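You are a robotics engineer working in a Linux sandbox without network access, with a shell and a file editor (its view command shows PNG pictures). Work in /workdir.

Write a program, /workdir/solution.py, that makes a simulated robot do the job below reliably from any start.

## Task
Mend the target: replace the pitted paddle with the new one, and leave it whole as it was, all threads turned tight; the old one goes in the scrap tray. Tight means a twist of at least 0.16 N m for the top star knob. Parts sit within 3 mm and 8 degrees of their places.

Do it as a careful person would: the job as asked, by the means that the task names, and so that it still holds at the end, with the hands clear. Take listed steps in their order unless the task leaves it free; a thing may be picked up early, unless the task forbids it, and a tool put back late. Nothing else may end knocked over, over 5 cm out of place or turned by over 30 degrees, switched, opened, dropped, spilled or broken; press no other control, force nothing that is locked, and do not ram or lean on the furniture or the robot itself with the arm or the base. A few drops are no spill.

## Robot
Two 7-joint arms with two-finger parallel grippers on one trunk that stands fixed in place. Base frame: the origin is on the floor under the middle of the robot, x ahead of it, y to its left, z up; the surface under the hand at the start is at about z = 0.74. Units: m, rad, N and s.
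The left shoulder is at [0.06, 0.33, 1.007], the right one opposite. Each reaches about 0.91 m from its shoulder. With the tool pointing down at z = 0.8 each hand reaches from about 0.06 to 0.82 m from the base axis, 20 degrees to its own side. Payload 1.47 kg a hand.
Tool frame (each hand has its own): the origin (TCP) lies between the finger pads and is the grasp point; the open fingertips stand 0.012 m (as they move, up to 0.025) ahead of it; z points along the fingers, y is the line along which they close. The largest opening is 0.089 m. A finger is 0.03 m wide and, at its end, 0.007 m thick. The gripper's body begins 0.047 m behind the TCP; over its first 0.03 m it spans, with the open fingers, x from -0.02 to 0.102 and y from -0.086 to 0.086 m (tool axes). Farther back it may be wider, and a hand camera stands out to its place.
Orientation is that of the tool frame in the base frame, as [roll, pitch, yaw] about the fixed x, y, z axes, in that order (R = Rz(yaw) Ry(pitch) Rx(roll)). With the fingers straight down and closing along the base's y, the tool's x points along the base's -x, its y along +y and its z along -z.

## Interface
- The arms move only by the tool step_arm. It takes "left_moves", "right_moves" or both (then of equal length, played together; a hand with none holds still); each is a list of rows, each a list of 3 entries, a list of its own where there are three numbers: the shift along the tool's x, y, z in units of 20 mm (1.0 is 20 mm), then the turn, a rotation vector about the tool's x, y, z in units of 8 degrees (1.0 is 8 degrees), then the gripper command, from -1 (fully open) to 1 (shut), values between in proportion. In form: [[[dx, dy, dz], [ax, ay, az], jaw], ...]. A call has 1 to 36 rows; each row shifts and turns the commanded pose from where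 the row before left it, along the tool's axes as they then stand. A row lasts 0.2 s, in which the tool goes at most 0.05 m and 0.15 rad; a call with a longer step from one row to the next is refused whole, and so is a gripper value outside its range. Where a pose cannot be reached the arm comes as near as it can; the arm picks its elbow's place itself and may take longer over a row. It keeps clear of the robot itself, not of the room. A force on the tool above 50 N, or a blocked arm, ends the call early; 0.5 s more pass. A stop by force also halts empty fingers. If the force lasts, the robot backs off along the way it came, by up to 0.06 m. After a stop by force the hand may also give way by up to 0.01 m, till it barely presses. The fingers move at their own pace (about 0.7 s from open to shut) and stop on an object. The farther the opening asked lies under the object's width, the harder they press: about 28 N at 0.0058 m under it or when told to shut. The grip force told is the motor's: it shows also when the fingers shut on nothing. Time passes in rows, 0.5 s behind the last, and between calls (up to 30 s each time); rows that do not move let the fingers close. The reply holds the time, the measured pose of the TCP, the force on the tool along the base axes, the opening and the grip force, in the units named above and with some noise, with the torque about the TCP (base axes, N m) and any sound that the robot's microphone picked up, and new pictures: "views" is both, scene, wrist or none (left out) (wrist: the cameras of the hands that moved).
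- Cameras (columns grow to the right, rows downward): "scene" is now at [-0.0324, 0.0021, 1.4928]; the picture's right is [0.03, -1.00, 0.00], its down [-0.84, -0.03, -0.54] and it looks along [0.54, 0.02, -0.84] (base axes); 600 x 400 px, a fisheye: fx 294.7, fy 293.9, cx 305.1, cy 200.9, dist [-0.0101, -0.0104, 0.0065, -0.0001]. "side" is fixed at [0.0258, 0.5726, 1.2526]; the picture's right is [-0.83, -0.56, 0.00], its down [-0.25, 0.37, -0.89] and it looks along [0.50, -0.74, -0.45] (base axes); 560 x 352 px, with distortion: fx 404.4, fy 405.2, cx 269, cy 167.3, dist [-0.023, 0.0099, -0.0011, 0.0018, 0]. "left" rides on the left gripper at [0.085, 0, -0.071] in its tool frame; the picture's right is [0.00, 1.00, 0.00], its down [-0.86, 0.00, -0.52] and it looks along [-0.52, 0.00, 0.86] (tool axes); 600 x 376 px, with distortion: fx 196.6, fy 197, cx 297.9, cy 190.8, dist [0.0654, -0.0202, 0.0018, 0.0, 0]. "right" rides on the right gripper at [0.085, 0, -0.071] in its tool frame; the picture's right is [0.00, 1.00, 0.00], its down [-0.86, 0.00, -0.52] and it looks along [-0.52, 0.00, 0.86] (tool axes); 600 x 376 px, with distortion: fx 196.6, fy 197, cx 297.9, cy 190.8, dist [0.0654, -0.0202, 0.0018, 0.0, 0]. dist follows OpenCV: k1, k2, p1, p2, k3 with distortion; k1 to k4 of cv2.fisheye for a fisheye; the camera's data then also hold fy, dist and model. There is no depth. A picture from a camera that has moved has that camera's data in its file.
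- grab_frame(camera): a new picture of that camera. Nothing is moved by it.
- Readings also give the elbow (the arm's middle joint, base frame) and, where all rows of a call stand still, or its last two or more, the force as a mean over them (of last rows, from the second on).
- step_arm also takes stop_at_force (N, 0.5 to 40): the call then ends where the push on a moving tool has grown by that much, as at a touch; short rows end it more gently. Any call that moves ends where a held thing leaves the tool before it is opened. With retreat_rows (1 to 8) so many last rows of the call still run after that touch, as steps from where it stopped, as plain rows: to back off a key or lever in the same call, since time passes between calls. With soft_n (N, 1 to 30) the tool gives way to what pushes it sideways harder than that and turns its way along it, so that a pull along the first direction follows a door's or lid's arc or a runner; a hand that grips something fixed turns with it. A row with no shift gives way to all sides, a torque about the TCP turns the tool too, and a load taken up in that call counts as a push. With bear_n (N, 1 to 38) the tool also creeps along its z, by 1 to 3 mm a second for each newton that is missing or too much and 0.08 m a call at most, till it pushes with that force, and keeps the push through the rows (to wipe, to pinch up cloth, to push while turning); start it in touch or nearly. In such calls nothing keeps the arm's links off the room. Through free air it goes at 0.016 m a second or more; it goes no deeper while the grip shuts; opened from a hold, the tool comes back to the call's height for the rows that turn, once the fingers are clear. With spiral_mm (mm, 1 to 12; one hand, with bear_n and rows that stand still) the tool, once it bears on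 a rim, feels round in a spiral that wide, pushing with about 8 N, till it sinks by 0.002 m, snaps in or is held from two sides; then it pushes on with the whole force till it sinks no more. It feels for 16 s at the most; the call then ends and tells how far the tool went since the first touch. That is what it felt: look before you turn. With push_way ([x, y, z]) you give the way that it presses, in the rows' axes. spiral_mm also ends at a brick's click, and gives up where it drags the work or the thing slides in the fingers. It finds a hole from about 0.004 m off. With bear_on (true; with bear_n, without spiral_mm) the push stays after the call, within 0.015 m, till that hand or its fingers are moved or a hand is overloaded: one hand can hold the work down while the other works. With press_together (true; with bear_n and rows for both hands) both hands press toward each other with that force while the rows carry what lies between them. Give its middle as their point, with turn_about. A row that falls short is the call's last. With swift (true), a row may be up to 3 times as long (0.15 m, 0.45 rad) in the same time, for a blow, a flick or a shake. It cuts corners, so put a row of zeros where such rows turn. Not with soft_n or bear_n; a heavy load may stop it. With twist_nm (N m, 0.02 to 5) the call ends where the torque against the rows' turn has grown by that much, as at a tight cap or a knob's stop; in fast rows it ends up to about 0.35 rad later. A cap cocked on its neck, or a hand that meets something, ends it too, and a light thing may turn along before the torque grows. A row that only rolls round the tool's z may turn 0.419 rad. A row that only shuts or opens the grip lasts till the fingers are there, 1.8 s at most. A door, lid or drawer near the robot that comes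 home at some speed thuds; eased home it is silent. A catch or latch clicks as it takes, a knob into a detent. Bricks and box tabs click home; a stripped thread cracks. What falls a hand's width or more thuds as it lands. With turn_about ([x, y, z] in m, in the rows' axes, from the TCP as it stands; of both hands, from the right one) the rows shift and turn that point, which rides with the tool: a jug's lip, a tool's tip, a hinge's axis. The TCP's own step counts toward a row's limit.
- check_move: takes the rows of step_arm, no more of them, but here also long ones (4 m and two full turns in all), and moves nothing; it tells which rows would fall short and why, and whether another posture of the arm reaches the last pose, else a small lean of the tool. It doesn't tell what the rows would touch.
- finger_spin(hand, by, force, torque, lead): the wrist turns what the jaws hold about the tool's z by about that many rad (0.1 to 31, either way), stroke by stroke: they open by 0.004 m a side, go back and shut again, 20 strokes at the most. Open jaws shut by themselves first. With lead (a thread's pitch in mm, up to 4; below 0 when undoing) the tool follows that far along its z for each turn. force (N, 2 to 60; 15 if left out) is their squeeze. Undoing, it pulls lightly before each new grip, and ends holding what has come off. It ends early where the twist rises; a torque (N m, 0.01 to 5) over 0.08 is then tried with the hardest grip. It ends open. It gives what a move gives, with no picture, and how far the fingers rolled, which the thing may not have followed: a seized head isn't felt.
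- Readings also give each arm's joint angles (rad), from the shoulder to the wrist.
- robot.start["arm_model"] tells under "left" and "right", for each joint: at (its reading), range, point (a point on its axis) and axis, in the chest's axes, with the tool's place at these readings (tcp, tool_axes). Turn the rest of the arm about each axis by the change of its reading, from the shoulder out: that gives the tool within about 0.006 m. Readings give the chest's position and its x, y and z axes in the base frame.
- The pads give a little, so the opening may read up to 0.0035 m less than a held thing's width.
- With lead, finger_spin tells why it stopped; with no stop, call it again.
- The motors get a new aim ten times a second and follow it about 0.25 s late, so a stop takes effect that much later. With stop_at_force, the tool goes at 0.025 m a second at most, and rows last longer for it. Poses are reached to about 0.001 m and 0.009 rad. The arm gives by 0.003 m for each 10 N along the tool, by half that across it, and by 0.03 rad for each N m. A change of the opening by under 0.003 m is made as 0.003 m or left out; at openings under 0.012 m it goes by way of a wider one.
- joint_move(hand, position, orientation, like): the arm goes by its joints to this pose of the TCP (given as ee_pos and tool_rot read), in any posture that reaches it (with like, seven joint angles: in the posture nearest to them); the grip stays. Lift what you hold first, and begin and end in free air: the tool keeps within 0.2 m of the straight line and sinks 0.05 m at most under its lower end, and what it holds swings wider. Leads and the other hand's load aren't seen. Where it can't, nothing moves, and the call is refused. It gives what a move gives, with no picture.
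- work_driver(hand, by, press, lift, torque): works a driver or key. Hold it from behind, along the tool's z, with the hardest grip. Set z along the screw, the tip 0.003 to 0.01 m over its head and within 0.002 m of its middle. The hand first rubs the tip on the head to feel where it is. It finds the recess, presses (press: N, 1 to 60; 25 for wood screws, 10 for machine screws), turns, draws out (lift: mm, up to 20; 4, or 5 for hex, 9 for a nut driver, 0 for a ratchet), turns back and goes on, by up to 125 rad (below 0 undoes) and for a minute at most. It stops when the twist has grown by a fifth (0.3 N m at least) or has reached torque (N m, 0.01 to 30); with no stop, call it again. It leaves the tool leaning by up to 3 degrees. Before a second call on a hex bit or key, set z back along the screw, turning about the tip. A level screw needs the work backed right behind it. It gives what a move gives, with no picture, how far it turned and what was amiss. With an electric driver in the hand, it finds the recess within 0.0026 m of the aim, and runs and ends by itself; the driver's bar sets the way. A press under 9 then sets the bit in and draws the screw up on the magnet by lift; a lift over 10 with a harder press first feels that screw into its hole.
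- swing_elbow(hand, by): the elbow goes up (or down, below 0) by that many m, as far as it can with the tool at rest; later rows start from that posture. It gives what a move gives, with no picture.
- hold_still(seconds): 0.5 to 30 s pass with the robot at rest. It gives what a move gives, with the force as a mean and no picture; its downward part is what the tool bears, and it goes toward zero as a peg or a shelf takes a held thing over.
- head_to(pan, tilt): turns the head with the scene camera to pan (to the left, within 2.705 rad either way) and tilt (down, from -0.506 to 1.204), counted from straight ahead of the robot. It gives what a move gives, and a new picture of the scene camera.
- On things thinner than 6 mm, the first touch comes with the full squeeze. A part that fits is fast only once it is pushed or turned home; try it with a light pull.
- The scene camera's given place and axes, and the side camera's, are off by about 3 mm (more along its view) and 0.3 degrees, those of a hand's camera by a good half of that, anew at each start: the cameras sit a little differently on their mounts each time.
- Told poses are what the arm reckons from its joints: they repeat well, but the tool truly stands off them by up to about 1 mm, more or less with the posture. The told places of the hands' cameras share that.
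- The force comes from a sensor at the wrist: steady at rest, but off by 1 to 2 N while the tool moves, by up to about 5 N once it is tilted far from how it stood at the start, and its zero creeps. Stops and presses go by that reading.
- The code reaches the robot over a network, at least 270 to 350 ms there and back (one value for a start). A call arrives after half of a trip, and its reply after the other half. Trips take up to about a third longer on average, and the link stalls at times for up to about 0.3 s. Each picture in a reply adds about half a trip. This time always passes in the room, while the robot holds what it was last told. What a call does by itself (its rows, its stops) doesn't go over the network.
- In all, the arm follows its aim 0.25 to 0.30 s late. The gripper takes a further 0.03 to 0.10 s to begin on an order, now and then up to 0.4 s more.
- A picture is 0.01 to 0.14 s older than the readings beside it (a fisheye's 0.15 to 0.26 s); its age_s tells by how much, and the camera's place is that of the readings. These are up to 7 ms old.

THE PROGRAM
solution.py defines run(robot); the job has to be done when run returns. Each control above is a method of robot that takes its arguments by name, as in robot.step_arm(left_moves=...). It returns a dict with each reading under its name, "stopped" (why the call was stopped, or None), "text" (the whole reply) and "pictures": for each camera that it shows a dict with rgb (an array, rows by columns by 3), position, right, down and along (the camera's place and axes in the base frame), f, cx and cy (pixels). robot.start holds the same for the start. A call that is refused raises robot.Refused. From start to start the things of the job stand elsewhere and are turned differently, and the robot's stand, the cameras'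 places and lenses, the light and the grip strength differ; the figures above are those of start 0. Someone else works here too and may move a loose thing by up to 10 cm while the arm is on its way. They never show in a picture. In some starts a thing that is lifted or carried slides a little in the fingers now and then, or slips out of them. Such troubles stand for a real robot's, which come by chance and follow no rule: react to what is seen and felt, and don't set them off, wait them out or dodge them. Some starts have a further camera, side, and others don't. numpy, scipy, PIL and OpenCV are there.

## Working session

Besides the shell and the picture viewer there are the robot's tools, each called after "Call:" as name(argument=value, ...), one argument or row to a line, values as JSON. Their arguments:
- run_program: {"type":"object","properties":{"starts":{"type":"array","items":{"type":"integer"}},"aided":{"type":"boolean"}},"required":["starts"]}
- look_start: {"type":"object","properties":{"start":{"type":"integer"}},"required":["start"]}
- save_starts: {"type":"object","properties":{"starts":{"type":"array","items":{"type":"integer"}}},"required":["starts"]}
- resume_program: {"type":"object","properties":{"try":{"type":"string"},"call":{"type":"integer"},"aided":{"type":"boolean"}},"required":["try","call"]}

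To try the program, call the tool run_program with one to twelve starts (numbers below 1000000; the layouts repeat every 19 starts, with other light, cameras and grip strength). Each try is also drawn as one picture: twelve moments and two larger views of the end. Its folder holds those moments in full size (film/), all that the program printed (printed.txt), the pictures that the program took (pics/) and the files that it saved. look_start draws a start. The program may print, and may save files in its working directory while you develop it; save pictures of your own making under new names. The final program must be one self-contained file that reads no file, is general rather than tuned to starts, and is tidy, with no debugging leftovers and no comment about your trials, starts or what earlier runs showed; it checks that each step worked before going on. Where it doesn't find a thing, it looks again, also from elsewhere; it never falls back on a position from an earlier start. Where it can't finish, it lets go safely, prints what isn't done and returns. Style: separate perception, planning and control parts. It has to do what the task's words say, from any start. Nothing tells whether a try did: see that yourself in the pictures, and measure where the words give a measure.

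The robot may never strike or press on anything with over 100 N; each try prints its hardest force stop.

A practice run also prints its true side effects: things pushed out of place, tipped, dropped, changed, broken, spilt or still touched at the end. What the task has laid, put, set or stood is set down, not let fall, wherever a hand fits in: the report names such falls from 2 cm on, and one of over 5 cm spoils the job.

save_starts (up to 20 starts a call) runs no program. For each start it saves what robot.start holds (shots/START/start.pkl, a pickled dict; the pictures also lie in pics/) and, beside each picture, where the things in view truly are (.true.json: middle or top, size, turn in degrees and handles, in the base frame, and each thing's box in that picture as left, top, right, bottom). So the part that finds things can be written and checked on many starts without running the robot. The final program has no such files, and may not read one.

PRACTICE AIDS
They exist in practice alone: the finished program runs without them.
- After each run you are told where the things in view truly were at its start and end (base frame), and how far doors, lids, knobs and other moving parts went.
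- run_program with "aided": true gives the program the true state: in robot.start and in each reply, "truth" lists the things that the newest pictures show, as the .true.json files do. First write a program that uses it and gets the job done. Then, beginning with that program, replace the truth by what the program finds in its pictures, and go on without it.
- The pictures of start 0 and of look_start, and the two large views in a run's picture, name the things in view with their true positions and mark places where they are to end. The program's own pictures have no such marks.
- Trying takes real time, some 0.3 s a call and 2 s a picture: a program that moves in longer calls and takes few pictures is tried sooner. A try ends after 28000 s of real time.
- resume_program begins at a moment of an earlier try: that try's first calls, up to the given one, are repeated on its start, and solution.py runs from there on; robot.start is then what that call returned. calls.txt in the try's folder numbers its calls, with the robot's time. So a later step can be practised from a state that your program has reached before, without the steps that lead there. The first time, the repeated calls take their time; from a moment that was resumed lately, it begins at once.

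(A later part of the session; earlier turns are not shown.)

Call:
run_program(
  starts=[24,22,29,32,36,31],
  aided=true,
)

```text
start 24: the program ran to its end; ended at 1047 s after 448 calls; force stops 0; side effects: none; picture: runs/042_start24/film.png
truly, at the start (base frame, m): target stand middle [0.621, -0.069, 0.826], turned -98.0 degrees; white paddle middle [0.615, -0.109, 0.789], turned -98.0 degrees; brass sleeve middle [0.621, -0.069, 0.813], turned -98.0 degrees; new paddle middle [0.453, -0.145, 0.759], turned 136.0 degrees; brass sleeve middle [0.621, -0.069, 0.861], turned -98.0 degrees; yellow paddle middle [0.615, -0.109, 0.884], turned -98.0 degrees; top star knob middle [0.621, -0.069, 0.914], turned -98.0 degrees; pitted paddle middle [0.626, -0.029, 0.836], turned 82.0 degrees; scrap tray top [0.485, 0.14, 0.744], turned -90.0 degrees; scrap tray middle [0.485, 0.14, 0.755], turned -90.0 degrees; wooden peg block middle [0.49, -0.27, 0.765], turned -90.0 degrees
truly, at the end (base frame, m): target stand middle [0.62, -0.069, 0.826], turned -98.0 degrees; white paddle middle [0.615, -0.109, 0.789], turned -98.0 degrees; brass sleeve middle [0.621, -0.069, 0.813], turned -98.0 degrees; new paddle middle [0.626, -0.029, 0.836], turned 82.0 degrees; brass sleeve middle [0.62, -0.069, 0.861], turned 111.0 degrees; yellow paddle middle [0.615, -0.109, 0.884], turned -98.0 degrees; top star knob middle [0.62, -0.069, 0.914], turned -111.0 degrees; pitted paddle middle [0.487, 0.142, 0.763], turned 47.0 degrees; scrap tray top [0.485, 0.141, 0.744], turned -90.0 degrees; patch pack middle [0.395, -0.43, 0.749], turned -86.0 degrees; mop box middle [0.495, -0.43, 0.748], turned -86.0 degrees; wooden peg block middle [0.49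, -0.27, 0.765], turned -90.0 degrees; mailer left inner wall middle [0.43, -0.558, 0.741], turned to 0.0 degrees (shut 90.0, open 0.0); mailer left wall top middle [0.43, -0.59, 0.741], turned to 0.0 degrees (shut 90.0, open 0.0)
truly, parts that move: mailer left inner wall turns from 90 (shut) to 0 (open) degrees: 0 at the start, 0 to 0 on the way, 0 at the end; mailer left wall top turns from 90 (shut) to 0 (open) degrees: 0 at the start, 0 to 0 on the way, 0 at the end; mailer left front ear turns from 90 (shut) to 0 (open) degrees: -0 at the start, -0 to -0 on the way, -0 at the end; mailer left back ear turns from 90 (shut) to 0 (open) degrees: 0 at the start, 0 to 0 on the way, 0 at the end; mailer left lid wing turns from 90 (shut) to 0 (open) degrees: 0 at the start, 0 to 0 on the way, 0 at the end; mailer left outer wall turns from 90 (shut) to 0 (open) degrees: -0 at the start, -0 to -0 on the way, -0 at the end
386 Trying to put back the sleeve: the upper sleeve lay awkwardly and has to be picked up anew
450 Trying to put back the sleeve: the upper sleeve is not where it was

start 22: the program ran to its end; ended at 694 s after 257 calls; force stops 0; side effects: none; picture: runs/042_start22/film.png
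truly, at the start (base frame, m): target stand middle [0.478, -0.062, 0.826], turned -51.0 degrees; white paddle middle [0.503, -0.094, 0.789], turned -51.0 degrees; brass sleeve middle [0.478, -0.062, 0.813], turned -51.0 degrees; new paddle middle [0.257, -0.282, 0.773], turned -141.0 degrees; brass sleeve middle [0.478, -0.062, 0.861], turned -51.0 degrees; yellow paddle middle [0.503, -0.094, 0.884], turned -51.0 degrees; top star knob middle [0.478, -0.062, 0.914], turned -51.0 degrees; pitted paddle middle [0.453, -0.03, 0.836], turned 129.0 degrees; scrap tray top [0.385, 0.14, 0.744], turned -90.0 degrees; scrap tray middle [0.385, 0.14, 0.755], turned -90.0 degrees; wooden peg block middle [0.34, -0.273, 0.765], turned -101.0 degrees
truly, at the end (base frame, m): target stand middle [0.479, -0.06, 0.826], turned -53.0 degrees; white paddle middle [0.503, -0.092, 0.789], turned -53.0 degrees; brass sleeve middle [0.478, -0.059, 0.813], turned -53.0 degrees; new paddle middle [0.454, -0.027, 0.836], turned 127.0 degrees; brass sleeve middle [0.478, -0.06, 0.861], turned 76.0 degrees; yellow paddle middle [0.503, -0.092, 0.884], turned -52.0 degrees; top star knob middle [0.479, -0.06, 0.914], turned 114.0 degrees; pitted paddle middle [0.386, 0.142, 0.763], turned 55.0 degrees; scrap tray top [0.385, 0.141, 0.744], turned -90.0 degrees; patch pack middle [0.295, -0.43, 0.749], turned -86.0 degrees; wooden peg block middle [0.34, -0.273, 0.765], turned -101.0 degrees; mop box middle [0.395, -0.43, 0.748], turned -86.0 degrees; mailer left inner wall middle [0.33, -0.558, 0.741], turned to 0.0 degrees (shut 90.0, open 0.0); mailer left wall top middle [0.33, -0.59, 0.741], turned to 0.0 degrees (shut 90.0, open 0.0); mailer left outer wall middle [0.33, -0.622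, 0.741], turned to -0.0 degrees (shut 90.0, open 0.0)
truly, parts that move: mailer left inner wall turns from 90 (shut) to 0 (open) degrees: 0 at the start, 0 to 0 on the way, 0 at the end; mailer left wall top turns from 90 (shut) to 0 (open) degrees: 0 at the start, 0 to 0 on the way, 0 at the end; mailer left outer wall turns from 90 (shut) to 0 (open) degrees: -0 at the start, -0 to -0 on the way, -0 at the end; mailer left lid wing turns from 90 (shut) to 0 (open) degrees: 0 at the start, 0 to 0 on the way, 0 at the end; mailer left back ear turns from 90 (shut) to 0 (open) degrees: 0 at the start, 0 to 0 on the way, 0 at the end; mailer left front ear turns from 90 (shut) to 0 (open) degrees: -0 at the start, -0 to -0 on the way, -0 at the end
481 Trying to screw the knob on tight: the knob lay awkwardly and has to be picked up anew

start 29: the program ran to its end; ended at 859 s after 325 calls; force stops 0; side effects: none; picture: runs/042_start29/film.png
truly, at the start (base frame, m): target stand middle [0.628, -0.038, 0.826], turned -87.0 degrees; white paddle middle [0.63, -0.078, 0.789], turned -87.0 degrees; brass sleeve middle [0.628, -0.038, 0.813], turned -87.0 degrees; new paddle middle [0.487, -0.199, 0.765], turned 147.0 degrees; brass sleeve middle [0.628, -0.037, 0.861], turned -87.0 degrees; yellow paddle middle [0.63, -0.078, 0.884], turned -87.0 degrees; top star knob middle [0.628, -0.038, 0.914], turned -87.0 degrees; pitted paddle middle [0.626, 0.003, 0.837], turned 93.0 degrees; scrap tray top [0.535, 0.19, 0.744], turned -90.0 degrees; wooden peg block middle [0.558, -0.235, 0.765], turned -75.0 degrees; patch pack middle [0.445, -0.38, 0.749], turned -86.0 degrees; mop box middle [0.545, -0.38, 0.748], turned -86.0 degrees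; scrap tray middle [0.535, 0.19, 0.755], turned -90.0 degrees
truly, at the end (base frame, m): target stand middle [0.628, -0.038, 0.826], turned -87.0 degrees; white paddle middle [0.63, -0.079, 0.789], turned -87.0 degrees; brass sleeve middle [0.628, -0.038, 0.813], turned -88.0 degrees; new paddle middle [0.627, 0.002, 0.836], turned 92.0 degrees; brass sleeve middle [0.628, -0.038, 0.861], turned 134.0 degrees; yellow paddle middle [0.63, -0.078, 0.884], turned -87.0 degrees; top star knob middle [0.628, -0.038, 0.914], turned 64.0 degrees; pitted paddle middle [0.536, 0.189, 0.763], turned 47.0 degrees; scrap tray top [0.535, 0.19, 0.744], turned -90.0 degrees; patch pack middle [0.445, -0.38, 0.749], turned -86.0 degrees; mop box middle [0.545, -0.38, 0.748], turned -86.0 degrees; mailer left inner wall middle [0.48, -0.508, 0.741], turned to 0.0 degrees (shut 90.0, open 0.0); mailer left front ear middle [0.396, -0.58, 0.741], turned to -0.0 degrees (shut 90.0, open 0.0); mailer left wall top middle [0.48, -0.54, 0.741], turned to 0.0 degrees (shut 90.0, open 0.0); wooden peg block middle [0.558, -0.235, 0.765], turned -75.0 degrees; mailer left outer wall middle [0.48, -0.572, 0.741], turned to -0.0 degrees (shut 90.0, open 0.0)
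truly, parts that move: mailer left inner wall turns from 90 (shut) to 0 (open) degrees: 0 at the start, 0 to 0 on the way, 0 at the end; mailer left front ear turns from 90 (shut) to 0 (open) degrees: -0 at the start, -0 to -0 on the way, -0 at the end; mailer left wall top turns from 90 (shut) to 0 (open) degrees: 0 at the start, 0 to 0 on the way, 0 at the end; mailer left outer wall turns from 90 (shut) to 0 (open) degrees: -0 at the start, -0 to -0 on the way, -0 at the end; mailer left back ear turns from 90 (shut) to 0 (open) degrees: 0 at the start, 0 to 0 on the way, 0 at the end
397 Trying to put back the sleeve: the upper sleeve lay awkwardly and has to be picked up anew
496 Trying to screw the knob on tight: the knob is not where it was

start 32: the program ran to its end; ended at 2234 s after 854 calls; force stops 0; side effects: tree knob on the floor; picture: runs/042_start32/film.png
truly, at the start (base frame, m): target stand middle [0.467, -0.065, 0.826], turned -131.0 degrees; white paddle middle [0.441, -0.095, 0.789], turned -131.0 degrees; brass sleeve middle [0.467, -0.065, 0.813], turned -131.0 degrees; new paddle middle [0.656, -0.154, 0.759], turned -52.0 degrees; brass sleeve middle [0.468, -0.064, 0.861], turned -131.0 degrees; yellow paddle middle [0.441, -0.095, 0.884], turned -131.0 degrees; top star knob middle [0.467, -0.065, 0.914], turned -131.0 degrees; pitted paddle middle [0.494, -0.034, 0.836], turned 49.0 degrees; scrap tray top [0.535, 0.14, 0.744], turned -90.0 degrees; wooden peg block middle [0.583, -0.256, 0.765], turned -80.0 degrees; patch pack middle [0.445, -0.43, 0.749], turned -86.0 degrees; mop box middle [0.545, -0.43, 0.748], turned -86.0 degrees
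truly, at the end (base frame, m): target stand middle [0.467, -0.065, 0.826], turned -131.0 degrees; white paddle middle [0.441, -0.095, 0.789], turned -131.0 degrees; brass sleeve middle [0.468, -0.064, 0.813], turned -131.0 degrees; new paddle middle [0.494, -0.034, 0.837], turned 49.0 degrees; brass sleeve middle [0.467, -0.064, 0.861], turned 160.0 degrees; yellow paddle middle [0.441, -0.094, 0.884], turned -132.0 degrees; top star knob middle [0.033, 0.667, 0.014], turned -15.0 degrees; pitted paddle middle [0.537, 0.143, 0.763], turned 45.0 degrees; scrap tray top [0.537, 0.14, 0.744], turned -89.0 degrees; patch pack middle [0.445, -0.43, 0.749], turned -86.0 degrees; mop box middle [0.545, -0.43, 0.748], turned -86.0 degrees; mailer left inner wall middle [0.48, -0.558, 0.741], turned to 0.0 degrees (shut 90.0, open 0.0)
truly, parts that move: mailer left inner wall turns from 90 (shut) to 0 (open) degrees: 0 at the start, 0 to 0 on the way, 0 at the end; mailer left wall top turns from 90 (shut) to 0 (open) degrees: 0 at the start, 0 to 0 on the way, 0 at the end; mailer left back ear turns from 90 (shut) to 0 (open) degrees: 0 at the start, 0 to 0 on the way, 0 at the end; mailer left outer wall turns from 90 (shut) to 0 (open) degrees: -0 at the start, -0 to -0 on the way, -0 at the end; mailer left front ear turns from 90 (shut) to 0 (open) degrees: -0 at the start, -0 to -0 on the way, -0 at the end; mailer left lid wing turns from 90 (shut) to 0 (open) degrees: 0 at the start, 0 to 0 on the way, 0 at the end
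355 Trying to put the pitted paddle in the scrap tray: the upper sleeve is not to be found
550 Trying to put back the sleeve: the upper sleeve lay awkwardly and has to be picked up anew

start 36: the program ran to its end; ended at 1648 s after 710 calls; force stops 0; side effects: tree scrap was pushed out of place; picture: runs/042_start36/film.png
truly, at the start (base frame, m): target stand middle [0.47, -0.083, 0.826], turned -70.0 degrees; white paddle middle [0.484, -0.121, 0.789], turned -70.0 degrees; brass sleeve middle [0.47, -0.083, 0.813], turned -70.0 degrees; new paddle middle [0.332, -0.106, 0.759], turned 151.0 degrees; brass sleeve middle [0.47, -0.082, 0.861], turned -70.0 degrees; yellow paddle middle [0.484, -0.12, 0.884], turned -70.0 degrees; top star knob middle [0.47, -0.083, 0.914], turned -70.0 degrees; pitted paddle middle [0.457, -0.044, 0.837], turned 110.0 degrees; scrap tray top [0.385, 0.14, 0.744], turned -90.0 degrees; scrap tray middle [0.385, 0.14, 0.755], turned -90.0 degrees; wooden peg block middle [0.39, -0.27, 0.765], turned -90.0 degrees
truly, at the end (base frame, m): target stand middle [0.47, -0.083, 0.826], turned -70.0 degrees; white paddle middle [0.484, -0.12, 0.789], turned -70.0 degrees; brass sleeve middle [0.471, -0.082, 0.813], turned -65.0 degrees; new paddle middle [0.457, -0.045, 0.836], turned 110.0 degrees; brass sleeve middle [0.471, -0.082, 0.861], turned -40.0 degrees; yellow paddle middle [0.484, -0.121, 0.884], turned -71.0 degrees; top star knob middle [0.47, -0.083, 0.914], turned 53.0 degrees; pitted paddle middle [0.422, 0.087, 0.769], turned 56.0 degrees; scrap tray top [0.423, 0.084, 0.75], turned -90.0 degrees; patch pack middle [0.295, -0.43, 0.749], turned -86.0 degrees; mop box middle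 [0.395, -0.43, 0.748], turned -86.0 degrees; wooden peg block middle [0.39, -0.27, 0.765], turned -90.0 degrees; mailer left inner wall middle [0.33, -0.558, 0.741], turned to 0.0 degrees (shut 90.0, open 0.0); mailer left wall top middle [0.33, -0.59, 0.741], turned to 0.0 degrees (shut 90.0, open 0.0); mailer left outer wall middle [0.33, -0.622, 0.741], turned to -0.0 degrees (shut 90.0, open 0.0)
truly, parts that move: mailer left inner wall turns from 90 (shut) to 0 (open) degrees: 0 at the start, 0 to 0 on the way, 0 at the end; mailer left wall top turns from 90 (shut) to 0 (open) degrees: 0 at the start, 0 to 0 on the way, 0 at the end; mailer left outer wall turns from 90 (shut) to 0 (open) degrees: -0 at the start, -0 to -0 on the way, -0 at the end; mailer left lid wing turns from 90 (shut) to 0 (open) degrees: 0 at the start, 0 to 0 on the way, 0 at the end; mailer left back ear turns from 90 (shut) to 0 (open) degrees: 0 at the start, 0 to 0 on the way, 0 at the end; mailer left front ear turns from 90 (shut) to 0 (open) degrees: -0 at the start, -0 to -0 on the way, -0 at the end
466 Trying to put back the sleeve: the upper sleeve lay awkwardly and has to be picked up anew
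528 Trying to put back the sleeve: the upper sleeve is not where it was

start 31: the program ran to its end; ended at 1872 s after 649 calls; force stops 0; side effects: tree knob on the floor; picture: runs/042_start31/film.png
truly, at the start (base frame, m): target stand middle [0.532, -0.103, 0.826], turned -55.0 degrees; white paddle middle [0.555, -0.136, 0.789], turned -55.0 degrees; brass sleeve middle [0.532, -0.103, 0.813], turned -55.0 degrees; new paddle middle [0.453, -0.315, 0.773], turned -105.0 degrees; brass sleeve middle [0.532, -0.103, 0.861], turned -55.0 degrees; yellow paddle middle [0.555, -0.136, 0.884], turned -55.0 degrees; top star knob middle [0.532, -0.103, 0.914], turned -55.0 degrees; pitted paddle middle [0.509, -0.07, 0.836], turned 125.0 degrees; scrap tray top [0.535, 0.14, 0.744], turned -90.0 degrees; scrap tray middle [0.535, 0.14, 0.755], turned -90.0 degrees; wooden peg block middle [0.51, -0.311, 0.765], turned -90.0 degrees
truly, at the end (base frame, m): target stand middle [0.532, -0.103, 0.826], turned -55.0 degrees; white paddle middle [0.555, -0.136, 0.789], turned -55.0 degrees; brass sleeve middle [0.532, -0.103, 0.813], turned -55.0 degrees; new paddle middle [0.453, -0.315, 0.773], turned -105.0 degrees; brass sleeve middle [0.532, -0.103, 0.861], turned -55.0 degrees; yellow paddle middle [0.555, -0.136, 0.884], turned -55.0 degrees; top star knob middle [0.559, -0.533, 0.015], turned 83.0 degrees; pitted paddle middle [0.509, -0.07, 0.836], turned 125.0 degrees; scrap tray top [0.535, 0.14, 0.744], turned -90.0 degrees; patch pack middle [0.445, -0.43, 0.749], turned -86.0 degrees; wooden peg block middle [0.51, -0.311, 0.765], turned -90.0 degrees; mop box middle [0.545, -0.43, 0.748], turned -86.0 degrees;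 mailer left inner wall middle [0.48, -0.558, 0.741], turned to 0.0 degrees (shut 90.0, open 0.0)
truly, parts that move: mailer left inner wall turns from 90 (shut) to 0 (open) degrees: 0 at the start, 0 to 0 on the way, 0 at the end; mailer left wall top turns from 90 (shut) to 0 (open) degrees: 0 at the start, 0 to 0 on the way, 0 at the end; mailer left back ear turns from 90 (shut) to 0 (open) degrees: 0 at the start, 0 to 0 on the way, 0 at the end; mailer left outer wall turns from 90 (shut) to 0 (open) degrees: -0 at the start, -0 to -0 on the way, -0 at the end; mailer left front ear turns from 90 (shut) to 0 (open) degrees: -0 at the start, -0 to -0 on the way, -0 at the end; mailer left lid wing turns from 90 (shut) to 0 (open) degrees: 0 at the start, 0 to 0 on the way, 0 at the end
311 Trying to take off the yellow paddle: the knob is not to be found
452 Trying to take off the yellow paddle: the knob is not to be found
```

```bash
cd /workdir; for s in 24 22 29 32 36 31; do echo "--- $s"; grep -E "PRINT|CRASH|DROP|END|heard" runs/042_start$s/trace.txt | cut -c1-220 | head -24; done; python3 dev/offstat.py | grep ^042
```

```text
--- 24
 174.8 DROP knob 0.06 [([0.556, 0.038, 0.756], 3.0, 90)] [ 0.492 -0.072  0.754]
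 248.2 #95 _drop.let_go.grip r 1  [ 0.6597 -0.2348  0.8721] F [0.1, -0.8, 0.7] Tz 0.01 w 0.0358 heard: thud
 251.8 DROP upper sleeve 0.1 [([0.636, -0.184, 0.748], -28.0, 90)] [ 0.66  -0.228  0.751]
 386.5 PRINT Trying to put back the sleeve: the upper sleeve lay awkwardly and has to be picked up anew
 449.8 PRINT Trying to put back the sleeve: the upper sleeve is not where it was
 496.2 PRINT Trying to put back the sleeve: the upper sleeve is not where it was
 574.4 PRINT Trying to put back the sleeve: the upper sleeve is not where it was
 614.7 PRINT Trying to put back the sleeve: the fingers did not get hold of the upper sleeve
 697.9 PRINT Trying to put back the sleeve: the upper sleeve lay awkwardly and has to be picked up anew
 819.8 PRINT Trying to screw the knob on tight: the knob is not where it was
1046.9 END cpu 108
--- 22
 174.9 DROP knob 0.03 [([0.359, -0.159, 0.755], -6.0, 62)] [ 0.384 -0.144  0.754]
 252.8 DROP upper sleeve 0.06 [([0.225, 0.049, 0.751], -120.0, 0)] [ 0.336 -0.012  0.751]
 480.6 PRINT Trying to screw the knob on tight: the knob lay awkwardly and has to be picked up anew
 694.0 END cpu 85
--- 29
 178.6 DROP knob 0.06 [([0.512, 0.0, 0.756], 22.0, 90)] [ 0.492 -0.036  0.754]
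 250.8 #94 _drop.let_go.grip r 1  [ 0.504  -0.1148  0.8728] F [0.2, -0.8, -0.1] Tz 0.0 w 0.036 heard: thud
 254.6 DROP upper sleeve 0.1 [([0.456, 0.003, 0.748], 91.0, 90)] [ 0.504 -0.108  0.751]
 397.1 PRINT Trying to put back the sleeve: the upper sleeve lay awkwardly and has to be picked up anew
 495.6 PRINT Trying to screw the knob on tight: the knob is not where it was
 587.7 PRINT Trying to screw the knob on tight: the knob lay awkwardly and has to be picked up anew
 659.7 PRINT Trying to screw the knob on tight: the knob lay awkwardly and has to be picked up anew
 859.2 END cpu 125
--- 32
 176.1 DROP knob 0.06 [([0.376, 0.074, 0.755], -115.0, 62)] [0.396 0.036 0.754]
 251.4 #96 _drop.let_go.grip r 1  [0.3817 0.0064 0.8723] F [0.1, -0.4, 0.6] Tz 0.01 w 0.0359 heard: thud
 253.2 #97 _drop r 5  [0.3817 0.0064 0.8723] F [0.0, -0.3, 0.7] Tz 0.01 w 0.0359 heard: thud
 255.1 DROP upper sleeve 0.1 [([0.385, 0.086, 0.748], -47.0, 90)] [0.384 0.012 0.751]
 355.4 PRINT Trying to put the pitted paddle in the scrap tray: the upper sleeve is not to be found
 549.6 PRINT Trying to put back the sleeve: the upper sleeve lay awkwardly and has to be picked up anew
 603.9 PRINT Trying to put back the sleeve: the upper sleeve lay awkwardly and has to be picked up anew
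 712.7 PRINT Trying to screw the knob on tight: the knob is not where it was
 840.2 PRINT Trying to screw the knob on tight: the knob is not to be found
 977.4 PRINT Trying to screw the knob on tight: the knob is not to be found
1114.3 PRINT Trying to screw the knob on tight: the knob is not to be found
1253.5 PRINT Trying to screw the knob on tight: the knob is not to be found
1394.0 PRINT Trying to screw the knob on tight: the knob is not to be found
1531.3 PRINT Trying to screw the knob on tight: the knob is not to be found
1665.6 PRINT Trying to screw the knob on tight: the knob is not to be found
1807.8 PRINT Trying to screw the knob on tight: the knob is not to be found
1942.9 PRINT Trying to screw the knob on tight: the knob is not to be found
2082.3 PRINT Trying to screw the knob on tight: the knob is not to be found
2223.8 PRINT Trying to screw the knob on tight: the knob is not to be found
2233.7 PRINT Not done: screw the knob on tight; check the scrap tray; check the target
2233.7 END cpu 724
--- 36
 178.2 DROP knob 0.06 [([0.344, -0.087, 0.754], -5.0, 180)] [ 0.336 -0.012  0.754]
 251.2 #95 _drop.let_go.grip r 1  [ 0.3402 -0.0165  0.8722] F [0.2, -0.4, 0.8] Tz 0.01 w 0.0363 heard: thud
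 255.0 DROP upper sleeve 0.1 [([0.314, 0.052, 0.748], -89.0, 90)] [ 0.336 -0.012  0.751]
 465.7 PRINT Trying to put back the sleeve: the upper sleeve lay awkwardly and has to be picked up anew
 528.2 PRINT Trying to put back the sleeve: the upper sleeve is not where it was
 607.0 PRINT Trying to put back the sleeve: the upper sleeve is not where it was
 688.7 PRINT Trying to put back the sleeve: the upper sleeve is not where it was
 767.9 PRINT Trying to put back the sleeve: the upper sleeve is not where it was
 856.3 PRINT Trying to put back the sleeve: the fingers did not get hold of the upper sleeve
 917.8 PRINT Trying to put back the sleeve: the fingers did not get hold of the upper sleeve
 972.9 PRINT Trying to put back the sleeve: the fingers did not get hold of the upper sleeve
1053.3 PRINT Trying to put back the sleeve: the upper sleeve lay awkwardly and has to be picked up anew
1100.6 PRINT Trying to put back the sleeve: the upper sleeve lay awkwardly and has to be picked up anew
1248.8 PRINT Trying to screw the knob on tight: the knob lay awkwardly and has to be picked up anew
1316.4 PRINT Trying to screw the knob on tight: the knob lay awkwardly and has to be picked up anew
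1494.3 PRINT Trying to check the scrap tray: the tray is not where it was
1558.0 PRINT Trying to check the scrap tray: the pitted paddle is not where it was
1648.2 END cpu 230
--- 31
 175.5 #61 _drop.let_go.grip r 1  [ 0.4223 -0.1593  0.8758] F [0.1, -0.4, 0.3] Tz -0.01 w 0.0512 heard: thud
 177.4 #62 _drop r 5  [ 0.4223 -0.1592  0.8758] F [0.3, -0.2, 0.4] Tz -0.01 w 0.0512 heard: thud
 179.3 DROP knob 0.1 [([0.559, -0.533, 0.015], 83.0, 62)] [ 0.42  -0.156  0.754]
 311.2 PRINT Trying to take off the yellow paddle: the knob is not to be found
 452.4 PRINT Trying to take off the yellow paddle: the knob is not to be found
 598.0 PRINT Trying to take off the yellow paddle: the knob is not to be found
 739.2 PRINT Trying to take off the yellow paddle: the knob is not to be found
 874.1 PRINT Trying to take off the yellow paddle: the knob is not to be found
1011.8 PRINT Trying to take off the yellow paddle: the knob is not to be found
1152.6 PRINT Trying to take off the yellow paddle: the knob is not to be found
1296.7 PRINT Trying to take off the yellow paddle: the knob is not to be found
1437.7 PRINT Trying to take off the yellow paddle: the knob is not to be found
1572.6 PRINT Trying to take off the yellow paddle: the knob is not to be found
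1718.6 PRINT Trying to take off the yellow paddle: the knob is not to be found
1861.4 PRINT Trying to take off the yellow paddle: the knob is not to be found
1872.1 PRINT Not done: take off the yellow paddle; drop sleeve; put the pitted paddle in the scrap tray; put on the new paddle; put back the sleeve; put back the yellow paddle; screw the knob on tight; check the scrap tr
1872.1 END cpu 703
042_start22 seeks 0 maxF 7.1 z drop 7.1 regrip off 1.5 travel off max 1.4 med 0.6
042_start24 seeks 2 maxF 4.6 z drop 8.9 regrip off 2.0 travel off max 3.5 med 1.1
042_start29 seeks 2 maxF 2.6 z drop 8.9 regrip off 0.5 travel off max 4.8 med 1.4
042_start36 seeks 3 maxF 3.8 z drop 5.9 regrip off 0.9 travel off max 5.1 med 1.4
```

```bash
cd /workdir; awk '$1>=345 && $1<=620' runs/042_start24/trace.txt | awk '!/refine upper/ || ($6>0.62) || ($5==1)' | grep -vE "refine (stand|yellow|pitted|block|new|knob|tray)" | sed -e 's/upper sleeve/slv/' | awk '/ off \[/{printf "  %s\n", substr($0,index($0,"off"));next}{printf "%s%s", substr($0,1,170), (/#[0-9]+/?"":"\n")}' | cut -c1-230 | head -150
```

```text
 348.7 #147 close_on.go_above.travel r 25  [ 0.633  -0.1878  0.985 ] F [0.1, -0.3, 0.6] Tz 0.01 w 0.0272   off [ 0.2 -0.2  0.1] [-0.5  0.5 -0. ]
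 348.7    refine slv 1 0.62 at [ 0.636 -0.184  0.747] err [ 0.1 -0.4 -0.7] yaw 163.9/-28 tilt 90.0/90
 348.7    grasp slv  back 0.051 cost 4.5 open 0.027 [-0.0225 -0.0001  0.0046] yaw -299 room 0.0017
 351.6 #149 close_on.hover.move r 6  [ 0.6261 -0.2024  0.8272] F [0.3, -0.9, 0.3] Tz 0.04 w 0.0272   off [-0.1 -0.   0. ] [-0.2 -0.5 -0.6]
 351.6    refine slv 2 0.86 at [ 0.636 -0.183  0.747] err [-0.   0.9 -0.7] yaw 33.2/-28 tilt 91.8/90
 351.6    refine slv 2 0.79 at [ 0.636 -0.183  0.746] err [ 0.2  1.2 -1.5] yaw 2.5/-28 tilt 2.6/90
 351.6    refine slv 2 0.84 at [ 0.636 -0.183  0.747] err [ 0.2  1.  -0.9] yaw 63.3/-28 tilt 87.1/90
 351.6    refine slv 2 0.86 at [ 0.636 -0.183  0.747] err [ 0.1  1.  -0.9] yaw 87.0/-28 tilt 87.7/90
 351.6    refine slv 2 0.86 at [ 0.636 -0.183  0.747] err [ 0.1  1.1 -1.1] yaw 46.8/-28 tilt 87.1/90
 351.6    refine slv 2 0.87 at [ 0.636 -0.183  0.747] err [ 0.2  1.  -1. ] yaw 82.4/-28 tilt 87.3/90
 351.6    grasp slv clutter 1.0000 back 0.045 cost 3.7 open 0.042 MAKESHIFT lean 0 [-0.0197  0.0004  0.0009] yaw -278 room 0.0027
 355.2 #151 close_on.hover.grip r 1  [ 0.6263 -0.2024  0.8276] F [0.4, -0.4, 0.6] Tz 0.03 w 0.0422   off [-0. -0.  0.] [ 0.  -0.5 -0.2]
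 356.8 #152 close_on.hover.move r 4  [ 0.6369 -0.1837  0.8071] F [0.2, -0.4, 0.4] Tz 0.01 w 0.0422   off [ 0.1 -0.1  0.1] [ 0.7 -0.7  0.4]
 359.4 #153 close_on.reach_for.feel r 9 {'stop_at_force': 4} [ 0.6356 -0.1825  0.7669] F [0.2, -0.2, 0.7] Tz 0.01 w 0.0422   off [ 0.1 -0.1  0.2] [ 0.1 -0.2  0.2]
 360.9 #154 close_on.reach_for.grip r 1  [ 0.6356 -0.1821  0.7669] F [0.2, -0.1, 0.7] Tz 0.02 w 0.0163   off [ 0.1 -0.1  0.2] [0.1 0.2 0.2]
 362.5 #155 rise.<genexpr>.feel r 4 {'stop_at_force': 5} [ 0.6353 -0.1825  0.7869] F [-0.2, -0.5, 0.1] Tz 0.01 w 0.0163   off [ 0.1 -0.1  0.2] [-0.2 -0.2  0.2]
 364.7 #156 lift.go_above.travel r 7  [ 0.6348 -0.1821  0.9851] F [0.4, -0.3, 0.2] Tz 0.01 w 0.0163   off [ 0.1 -0.2  0.2] [-0.7  0.2  0.1]
 368.4 #157 park.go_above.travel r 12  [ 0.4323 -0.0477  0.9852] F [0.1, -0.5, 0.4] Tz 0.01 w 0.0163   off [0.  0.1 0.2] [0.3 0.3 0.2]
 368.4    grip_on slv belief 0.68 change [ 1.  -0.2 -2.5  0.  -1.9 -4.5] share 0.73 at [ 0.431 -0.048  0.968] err [1.4 0.4 1. ] yaw -178.9/90 tilt 85.4/90
 370.9 #159 park.check_grip.travel r 5  [ 0.4321 -0.0475  0.9849] F [-0.1, -0.3, 0.5] Tz 0.02 w 0.0163   off [ 0.1  0.1 -0. ] [ 0.1  0.5 -0.1]
 370.9    grip_on slv belief 0.60 change [-0.2 -0.2 -1.7  0.  -1.6 -2.7] share 0.63 at [ 0.43  -0.047  0.967] err [-0.1 -0.6  1. ] yaw 139.6/50 tilt 85.8/90
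 373.4 #161 park.check_grip.travel r 5  [ 0.4341 -0.0488  0.9855] F [0.5, -0.4, 0.4] Tz 0.01 w 0.0163   off [0.1 0.1 0.3] [ 2.1 -0.8  0.4]
 374.6 #162 set_down.go_above.travel r 1  [ 0.4322 -0.0482  0.9851] F [0.0, -0.4, 0.3] Tz 0.01 w 0.0163   off [ 0.2 -0.   0.1] [ 1.7 -0.   0.1]
 376.4 #163 set_down.lower.move r 5  [ 0.4333 -0.0487  0.8219] F [0.2, -0.6, 0.5] Tz 0.01 w 0.0163   off [0.3 0.1 0.1] [ 2.9 -0.6  0.2]
 379.2 #164 set_down.lower.feel r 10 {'stop_at_force': 3} [ 0.4329 -0.0485  0.7749] F [-0.3, -0.5, 0.2] Tz 0.02 w 0.0163   off [ 0.2 -0.   0.1] [ 2.5 -0.4  0.2]
 381.3 #165 set_down.lower.feel r 11 {'stop_at_force': 2} [ 0.4331 -0.0486  0.7671] F [0.0, -0.5, 0.7] Tz 0.02 w 0.0163 STOP 6 (right hand): force the row's lin  off [ 0.2 -0.   0.1] [ 2.6 -0.5  0. ]
 382.5 #166 leave.let_go.grip r 1  [ 0.4331 -0.0486  0.7671] F [-0.1, -0.5, 0.6] Tz 0.02 w 0.0416   off [ 0.2 -0.   0.1] [ 2.6 -0.5  0. ]
 383.9 #167 lower.leave.move r 3  [ 0.4306 -0.0486  0.8168] F [0.0, -0.7, 0.1] Tz 0.01 w 0.0416   off [ 0.2 -0.   0. ] [ 1.8 -0.6 -0.3]
 383.9    refine slv 1 0.82 at [ 0.431 -0.048  0.748] err [ 0.5 -0.1  0.3] yaw -164.4/86 tilt 88.2/90
 386.5 #169 leave.go_above.travel r 6  [ 0.4305 -0.049   0.9848] F [0.1, -0.2, 0.3] Tz 0.01 w 0.0416   off [ 0.2 -0.   0. ] [ 1.7 -1.  -0.2]
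 386.5 PRINT Trying to put back the sleeve: the slv lay awkwardly and has to be picked up anew
 392.4 #170 look_near.view_from.travel r 25  [ 0.4544 -0.1157  0.9851] F [-0.3, -0.3, 0.3] Tz 0.01 w 0.0416   off [-0.1 -0.1  0.3] [ 2.2 -0.8  0.1]
 394.5 #172 look_near.view_from.travel r 4  [0.4114 0.0174 0.985 ] F [0.2, -0.8, 0.7] Tz 0.01 w 0.0416   off [ 0.1 -0.1  0.1] [ 0.6 -1.4  0. ]
 399.8 #174 survey.view_from.travel r 10  [ 0.3195 -0.3605  1.0997] F [-0.3, -0.4, 0.6] Tz 0.01 w 0.0416   off [-0.2 -0.1 -0.1] [-0.5 -0.5 -0.3]
 403.0 #176 survey.view_from.travel r 9  [0.3304 0.0005 1.0995] F [-0.3, -0.8, 0.5] Tz 0.01 w 0.0416   off [ 0.  -0.1  0.1] [ 0.4  0.5 -0.5]
 409.5 #178 survey.view_from.travel r 22  [ 0.5395 -0.0608  1.0997] F [-0.3, -0.3, 0.3] Tz 0.01 w 0.0416   off [ 0.  -0.   0.3] [-0.5 -0.8 -0.3]
 412.4 #180 survey.view_from.travel r 8  [ 0.551 -0.42   1.1  ] F [0.1, -0.6, 0.5] Tz 0.01 w 0.0416   off [ 0.1 -0.   0.2] [ 1. -0.  0.]
 419.5 #182 look_near.view_from.travel r 25  [ 0.4546 -0.1139  0.9847] F [-0.3, -0.4, 0.5] Tz 0.01 w 0.0416   off [ 0.3  0.  -0. ] [ 1.9  1.  -0.3]
 422.5 #184 look_near.view_from.travel r 4  [0.4126 0.0171 0.9848] F [-0.4, -0.4, 0.6] Tz 0.01 w 0.0416   off [-0.  -0.1  0.2] [ 1.3 -1.8 -0.2]
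 426.4 #186 look_near.view_from.travel r 4  [ 0.4532 -0.1146  0.9845] F [-0.2, -0.6, 0.5] Tz 0.01 w 0.0416   off [-0.  -0.1  0.2] [ 0.6  0.3 -0.5]
 429.3 #188 look_near.view_from.travel r 4  [0.4127 0.0175 0.9852] F [0.0, -0.1, 0.6] Tz 0.01 w 0.0416   off [-0.  -0.1  0.2] [ 1.4 -1.4  0.2]
 434.2 #190 look_near.view_from.travel r 8  [ 0.5717 -0.2915  0.9852] F [-0.3, -0.6, 0.8] Tz 0.01 w 0.0416   off [-0.1  0.1 -0. ] [-0.2 -0.3  0.2]
 436.3 #192 look_near.view_from.travel r 4  [ 0.5929 -0.1534  0.9854] F [-0.7, -0.5, 0.7] Tz 0.01 w 0.0416   off [-0.1  0.1  0.1] [ 0.8 -0.7  0.4]
 442.0 #194 look_near.view_from.travel r 12  [ 0.3639 -0.0336  0.9853] F [-0.4, -0.5, 0.5] Tz 0.01 w 0.0416   off [-0.3 -0.1 -0.1] [ 0.6 -1.   0.3]
 444.1 #196 look_near.view_from.travel r 4  [ 0.5006 -0.0645  0.9856] F [-0.3, -0.3, 0.9] Tz 0.01 w 0.0416   off [-0.2 -0.1 -0.1] [ 0.8 -0.8  0.6]
 444.1    refine slv 2 0.67 at [ 0.431 -0.048  0.747] err [-0.3  0.4 -1.2] yaw -166.0/86 tilt 91.7/90
 444.1    refine slv 2 0.64 at [ 0.431 -0.048  0.747] err [-0.4 -0.1 -1. ] yaw -101.1/86 tilt 89.9/90
 444.1    refine slv 2 0.68 at [ 0.431 -0.048  0.747] err [-0.3  0.1 -1.2] yaw -167.5/86 tilt 91.0/90
 444.1    grasp slv  back 0.227 cost 0.3 open 0.036 [-0.024   0.0001  0.0111] yaw -2 room 0.0021
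 449.8 #198 close_on.go_above.travel r 13  [ 0.421  -0.0463  0.9847] F [-0.3, -0.4, 0.5] Tz 0.01 w 0.0355   off [-0.1 -0.1  0.3] [ 1.   1.1 -0.3]
 449.8    refine slv 1 0.54 at [ 0.43  -0.049  0.747] err [-0.7 -0.9 -1.4] yaw -169.2/86 tilt 89.1/90
 449.8    refine slv 1 0.56 at [ 0.431 -0.049  0.746] err [-0.3 -0.8 -2.3] yaw -88.0/86 tilt 90.0/90
 449.8 PRINT Trying to put back the sleeve: the slv is not where it was
 452.9 #200 survey.view_from.travel r 8  [ 0.3186 -0.3603  1.0995] F [-0.4, -0.3, 0.9] Tz 0.01 w 0.0355   off [-0.2 -0.2 -0. ] [-1.4 -0.3 -0.5]
 456.1 #202 survey.view_from.travel r 9  [ 0.3297 -0.0005  1.0994] F [0.0, -0.5, 0.4] Tz 0.01 w 0.0355   off [-0.2  0.   0.1] [-0.3 -0.5 -0.6]
 461.8 #204 survey.view_from.travel r 22  [ 0.5394 -0.0612  1.0994] F [-0.1, -0.6, 0.7] Tz 0.01 w 0.0355   off [ 0.2 -0.   0.4] [-0.6 -1.2 -0.6]
 465.5 #206 survey.view_from.travel r 8  [ 0.5517 -0.4184  1.0996] F [0.0, -0.4, 0.8] Tz 0.01 w 0.0355   off [ 0.1 -0.   0.2] [ 1.7  1.6 -0.4]
 473.5 #208 look_near.view_from.travel r 25  [ 0.4546 -0.1145  0.9848] F [-0.4, -0.8, 0.6] Tz 0.01 w 0.0355   off [ 0.2 -0.2  0.1] [ 2.   0.4 -0.2]
 475.6 #210 look_near.view_from.travel r 4  [0.4122 0.0187 0.9852] F [0.0, -0.7, 0.6] Tz 0.01 w 0.0355   off [ 0.3 -0.1  0.1] [ 0.8 -0.2  0.2]
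 478.8 #212 look_near.view_from.travel r 4  [ 0.4531 -0.1157  0.9843] F [-0.4, -0.3, 0.6] Tz 0.01 w 0.0355   off [ 0.1 -0.2 -0. ] [ 0.4 -0.8 -0.7]
 480.8 #214 look_near.view_from.travel r 4  [0.4115 0.0185 0.9849] F [-0.2, 0.0, 0.6] Tz 0.01 w 0.0355   off [ 0.3 -0.1  0.1] [ 0.1 -0.4 -0.1]
 484.8 #216 look_near.view_from.travel r 8  [ 0.5749 -0.2947  0.9852] F [-0.6, 0.0, 0.8] Tz 0.01 w 0.0355   off [-0.3  0.1 -0.1] [ 0.5 -0.6  0.2]
 487.1 #218 look_near.view_from.travel r 4  [ 0.5958 -0.1561  0.985 ] F [-0.4, -0.6, 0.8] Tz 0.01 w 0.0355   off [-0.1  0.1 -0.1] [ 0.2 -0.3  0. ]
 490.5 #220 look_near.view_from.travel r 4  [ 0.4514 -0.1151  0.9846] F [-0.3, -0.3, 0.7] Tz 0.01 w 0.0355   off [-0.1 -0.3  0. ] [-0.  -0.4 -0.4]
 492.6 #222 look_near.view_from.travel r 4  [0.41   0.0194 0.9844] F [-0.1, -0.2, 0.6] Tz 0.01 w 0.0355   off [-0.  -0.2  0.1] [ 0.2  0.4 -0.6]
 492.6    refine slv 2 0.67 at [ 0.431 -0.048  0.745] err [-0.1  0.4 -3.5] yaw 176.4/86 tilt 87.7/90
 492.6    grasp slv  back 0.227 cost 0.1 open 0.036 [-0.026   0.      0.0117] yaw -5 room 0.0021
 496.2 #224 close_on.go_above.travel r 3  [ 0.4202 -0.0474  0.9847] F [-0.5, -0.4, 0.4] Tz 0.02 w 0.0355   off [-0.  -0.2  0.1] [-0.  -0.6 -0.3]
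 496.2    refine slv 1 0.00 at [ 0.431 -0.049  0.744] err [-0.5 -0.6 -3.6] yaw 175.6/86 tilt 87.5/90
 496.2    refine slv 1 0.00 at [ 0.431 -0.049  0.744] err [ 0.1 -1.4 -4.2] yaw 179.6/86 tilt 89.1/90
 496.2 PRINT Trying to put back the sleeve: the slv is not where it was
 499.4 #226 survey.view_from.travel r 8  [ 0.3192 -0.3593  1.0996] F [-0.2, -0.3, 0.4] Tz 0.01 w 0.0355   off [-0.  -0.3  0.1] [-0.8  0.7 -0.4]
 502.5 #228 survey.view_from.travel r 9  [0.3302 0.0003 1.1003] F [-0.2, -0.5, 0.9] Tz 0.01 w 0.0355   off [ 0.2 -0.1  0.1] [0.2 0.3 0.3]
 508.4 #230 survey.view_from.travel r 22  [ 0.5403 -0.0603  1.0996] F [-0.4, -0.3, 0.6] Tz 0.01 w 0.0355   off [-0.1  0.1  0.1] [ 0.3 -0.3 -0.4]
 511.3 #232 survey.view_from.travel r 8  [ 0.5505 -0.4199  1.1002] F [-0.1, 0.1, 0.4] Tz 0.0 w 0.0355   off [-0.   0.1  0. ] [0.5 0.1 0.2]
 518.5 #234 look_near.view_from.travel r 25  [ 0.4541 -0.1141  0.9854] F [-0.5, -0.2, 0.5] Tz 0.01 w 0.0355   off [-0.1  0.  -0. ] [1.5 0.8 0.4]
 520.6 #236 look_near.view_from.travel r 4  [0.4119 0.0183 0.9851] F [0.0, -0.6, 0.4] Tz 0.01 w 0.0355   off [-0.   0.   0.1] [ 0.5 -0.6  0.1]
 524.8 #238 look_near.view_from.travel r 4  [ 0.453  -0.1149  0.9853] F [-0.2, -0.2, 0.9] Tz 0.01 w 0.0355   off [-0.1  0.   0.1] [ 0.3 -0.1  0.3]
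 527.0 #240 look_near.view_from.travel r 4  [0.4118 0.0187 0.9844] F [-0.6, -0.3, 0.7] Tz 0.0 w 0.0355   off [-0.1  0.   0.1] [ 0.4 -0.2 -0.6]
 532.1 #242 look_near.view_from.travel r 8  [ 0.5743 -0.2944  0.984 ] F [-0.5, -0.2, 0.7] Tz 0.01 w 0.0355   off [-0.1 -0.3  0.2] [-0.1 -0.2 -1. ]
 534.9 #244 look_near.view_from.travel r 4  [ 0.5965 -0.1581  0.9845] F [-0.7, -0.2, 0.7] Tz 0.01 w 0.0355   off [-0.1 -0.3  0.2] [ 0.9 -2.3 -0.5]
 539.0 #246 look_near.view_from.travel r 4  [ 0.4507 -0.1132  0.9851] F [-0.7, -0.5, 0.6] Tz 0.01 w 0.0355   off [-0.1  0.   0.1] [-0.9  1.2  0.1]
 541.1 #248 look_near.view_from.travel r 4  [0.4103 0.018  0.9848] F [-0.5, -0.4, 0.6] Tz 0.0 w 0.0355   off [0.  0.1 0.2] [ 0.2 -1.2 -0.2]
 546.2 #250 survey.view_from.travel r 9  [ 0.3792 -0.3599  1.0992] F [-0.6, -0.3, 0.6] Tz 0.01 w 0.0355   off [-0.  -0.1  0.1] [-0.8  0.1 -0.8]
 550.2 #252 survey.view_from.travel r 9  [ 0.3897 -0.0013  1.0996] F [-0.4, 0.1, 0.9] Tz 0.01 w 0.0355   off [ 0.1 -0.2  0.1] [-0.3 -1.3 -0.4]
 556.8 #254 survey.view_from.travel r 22  [ 0.5993 -0.0609  1.0998] F [-0.6, -0.3, 0.7] Tz 0.01 w 0.0355   off [-0.   0.1  0.2] [-0.7 -0.9 -0.2]
 560.4 #256 survey.view_from.travel r 8  [ 0.6122 -0.4187  1.0994] F [-0.6, -0.4, 0.9] Tz 0.01 w 0.0355   off [-0.   0.1  0.2] [ 2.2  1.3 -0.6]
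 565.8 #258 look_near.view_from.travel r 11  [ 0.3672 -0.0322  0.9845] F [-0.5, -0.1, 1.0] Tz 0.0 w 0.0355   off [-0.3  0.1  0. ] [ 3.5  0.3 -0.5]
 568.7 #260 look_near.view_from.travel r 4  [ 0.4998 -0.0619  0.9851] F [-0.4, 0.0, 0.6] Tz 0.0 w 0.0355   off [-0.3  0.1  0. ] [-0.4  1.6  0.1]
 568.7    refine slv 2 0.67 at [ 0.43  -0.049  0.746] err [-0.7 -0.6 -2.2] yaw 177.9/86 tilt 88.3/90
 568.7    refine slv 2 0.66 at [ 0.43  -0.049  0.745] err [-0.6 -0.8 -2.6] yaw -159.0/86 tilt 91.6/90
 568.7    grasp slv  back 0.227 cost 0.2 open 0.036 [-0.0248  0.0001  0.0114] yaw -7 room 0.0021
 574.4 #262 close_on.go_above.travel r 12  [ 0.4191 -0.0458  0.9851] F [-0.5, -0.3, 0.5] Tz 0.0 w 0.0355   off [-0.2 -0.1  0.3] [-0.6  1.6  0.1]
 574.4    refine slv 1 0.55 at [ 0.43  -0.049  0.746] err [-0.8 -0.9 -2.2] yaw 176.5/86 tilt 88.2/90
 574.4    refine slv 1 0.56 at [ 0.431 -0.049  0.745] err [-0.4 -1.  -2.6] yaw 175.0/86 tilt 89.3/90
 574.4 PRINT Trying to put back the sleeve: the slv is not where it was
 577.6 #264 survey.view_from.travel r 8  [ 0.319  -0.3596  1.0999] F [-0.6, 0.4, 1.0] Tz 0.0 w 0.0355   off [-0.1 -0.1 -0. ] [-1.   0.4 -0.1]
 581.5 #266 survey.view_from.travel r 9  [ 0.3309 -0.0018  1.1002] F [-0.7, -0.1, 0.8] Tz 0.01 w 0.0355   off [ 0.1 -0.2  0.1] [ 0.9 -1.8  0.2]
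 588.0 #268 survey.view_from.travel r 22  [ 0.5396 -0.0615  1.1004] F [-0.9, -0.4, 0.9] Tz 0.0 w 0.0355   off [-0.   0.1  0. ] [-0.4 -1.5  0.4]
 590.9 #270 survey.view_from.travel r 8  [ 0.5515 -0.4199  1.0998] F [-0.5, 0.0, 1.0] Tz 0.0 w 0.0355   off [ 0.1  0.1 -0.1] [ 1.5  0.1 -0.2]
 598.2 #272 look_near.view_from.travel r 25  [ 0.4548 -0.1146  0.9843] F [-0.7, -0.1, 1.0] Tz 0.01 w 0.0355   off [ 0.3 -0.2  0.2] [ 2.1  0.2 -0.7]
 600.3 #274 look_near.view_from.travel r 4  [0.4119 0.0181 0.9852] F [-0.6, 0.1, 0.8] Tz 0.01 w 0.0355   off [ 0.3 -0.2  0.2] [ 0.5 -0.8  0.2]
 600.3    refine slv 2 0.65 at [ 0.431 -0.048  0.745] err [-0.2  0.1 -3.4] yaw -168.3/86 tilt 92.6/90
 600.3    grasp slv  back 0.227 cost 0.0 open 0.036 [-0.0258  0.0003  0.0118] yaw -1 room 0.0021
 603.9 #276 close_on.go_above.travel r 3  [ 0.4199 -0.0487  0.9849] F [-0.6, 0.0, 0.8] Tz 0.01 w 0.0355   off [ 0.1 -0.3 -0. ] [-0.2 -1.  -0.1]
 603.9    refine slv 1 0.56 at [ 0.431 -0.048  0.745] err [-0.4 -0.2 -3.5] yaw -169.8/86 tilt 87.1/90
 603.9    grasp slv  back 0.227 cost 0.0 open 0.036 [-0.0258  0.0003  0.012 ] yaw -2 room 0.0021
 606.1 #278 hover.go_above.travel r 4  [ 0.3905 -0.0478  0.9843] F [-0.5, -0.2, 0.6] Tz 0.02 w 0.0355   off [ 0.1 -0.1 -0. ] [ 0.5 -0.8 -0.7]
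 608.2 #279 close_on.hover.move r 6  [ 0.3909 -0.0471  0.823 ] F [-0.8, 0.0, 0.8] Tz 0.01 w 0.0355   off [ 0.1 -0.1 -0. ] [ 0.9 -0.1  0.1]
 608.2    refine slv 2 0.81 at [ 0.43  -0.049  0.749] err [-1.3 -0.5  0.6] yaw -166.6/86 tilt 85.8/90
 608.2    refine slv 2 0.66 at [ 0.434 -0.048  0.746] err [ 2.6 -0.2 -2.4] yaw -1.6/86 tilt 9.4/90
 608.2    refine slv 2 0.81 at [ 0.429 -0.048  0.749] err [-1.6 -0.5  0.9] yaw 171.7/86 tilt 94.2/90
 608.2    refine slv 2 0.80 at [ 0.429 -0.048  0.749] err [-1.8 -0.5  0.9] yaw 173.8/86 tilt 94.5/90
 608.2    refine slv 2 0.78 at [ 0.43  -0.049  0.749] err [-1.1 -0.7  0.5] yaw -166.3/86 tilt 86.5/90
 608.2    refine slv 2 0.79 at [ 0.429 -0.049  0.749] err [-1.7 -0.6  0.9] yaw -165.9/86 tilt 85.4/90
 608.2    grasp slv clutter 1.0000 back 0.227 cost 0.0 open 0.036 [-0.0211  0.0006  0.0124] yaw -5 room 0.0021
 610.8 #281 close_on.hover.move r 1  [ 0.3998 -0.0465  0.8057] F [-0.8, -0.2, 1.1] Tz 0.03 w 0.0355   off [ 0.1 -0.1 -0.1] [ 1.  -0.8  0.2]
 613.2 #282 close_on.reach_for.feel r 8 {'stop_at_force': 4} [ 0.4183 -0.0471  0.7712] F [-0.8, 0.0, 0.9] Tz 0.02 w 0.0355   off [ 0.  -0.1 -0.1] [ 0.6 -0.3  0.2]
 614.7 #283 close_on.reach_for.grip r 1  [ 0.4183 -0.0473  0.7709] F [-0.7, 0.0, 0.9] Tz 0.01 w 0.0   off [ 0.1 -0.  -0.1] [ 0.6 -0.5 -0.1]
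 614.7 PRINT Trying to put back the sleeve: the fingers did not get hold of the slv
 616.1 #284 recover.grip r 1  [ 0.4183 -0.0473  0.7709] F [-0.6, 0.0, 0.9] Tz 0.02 w 0.0358   off [ 0.1 -0.1 -0. ] [ 0.6 -0.5 -0.1]
```

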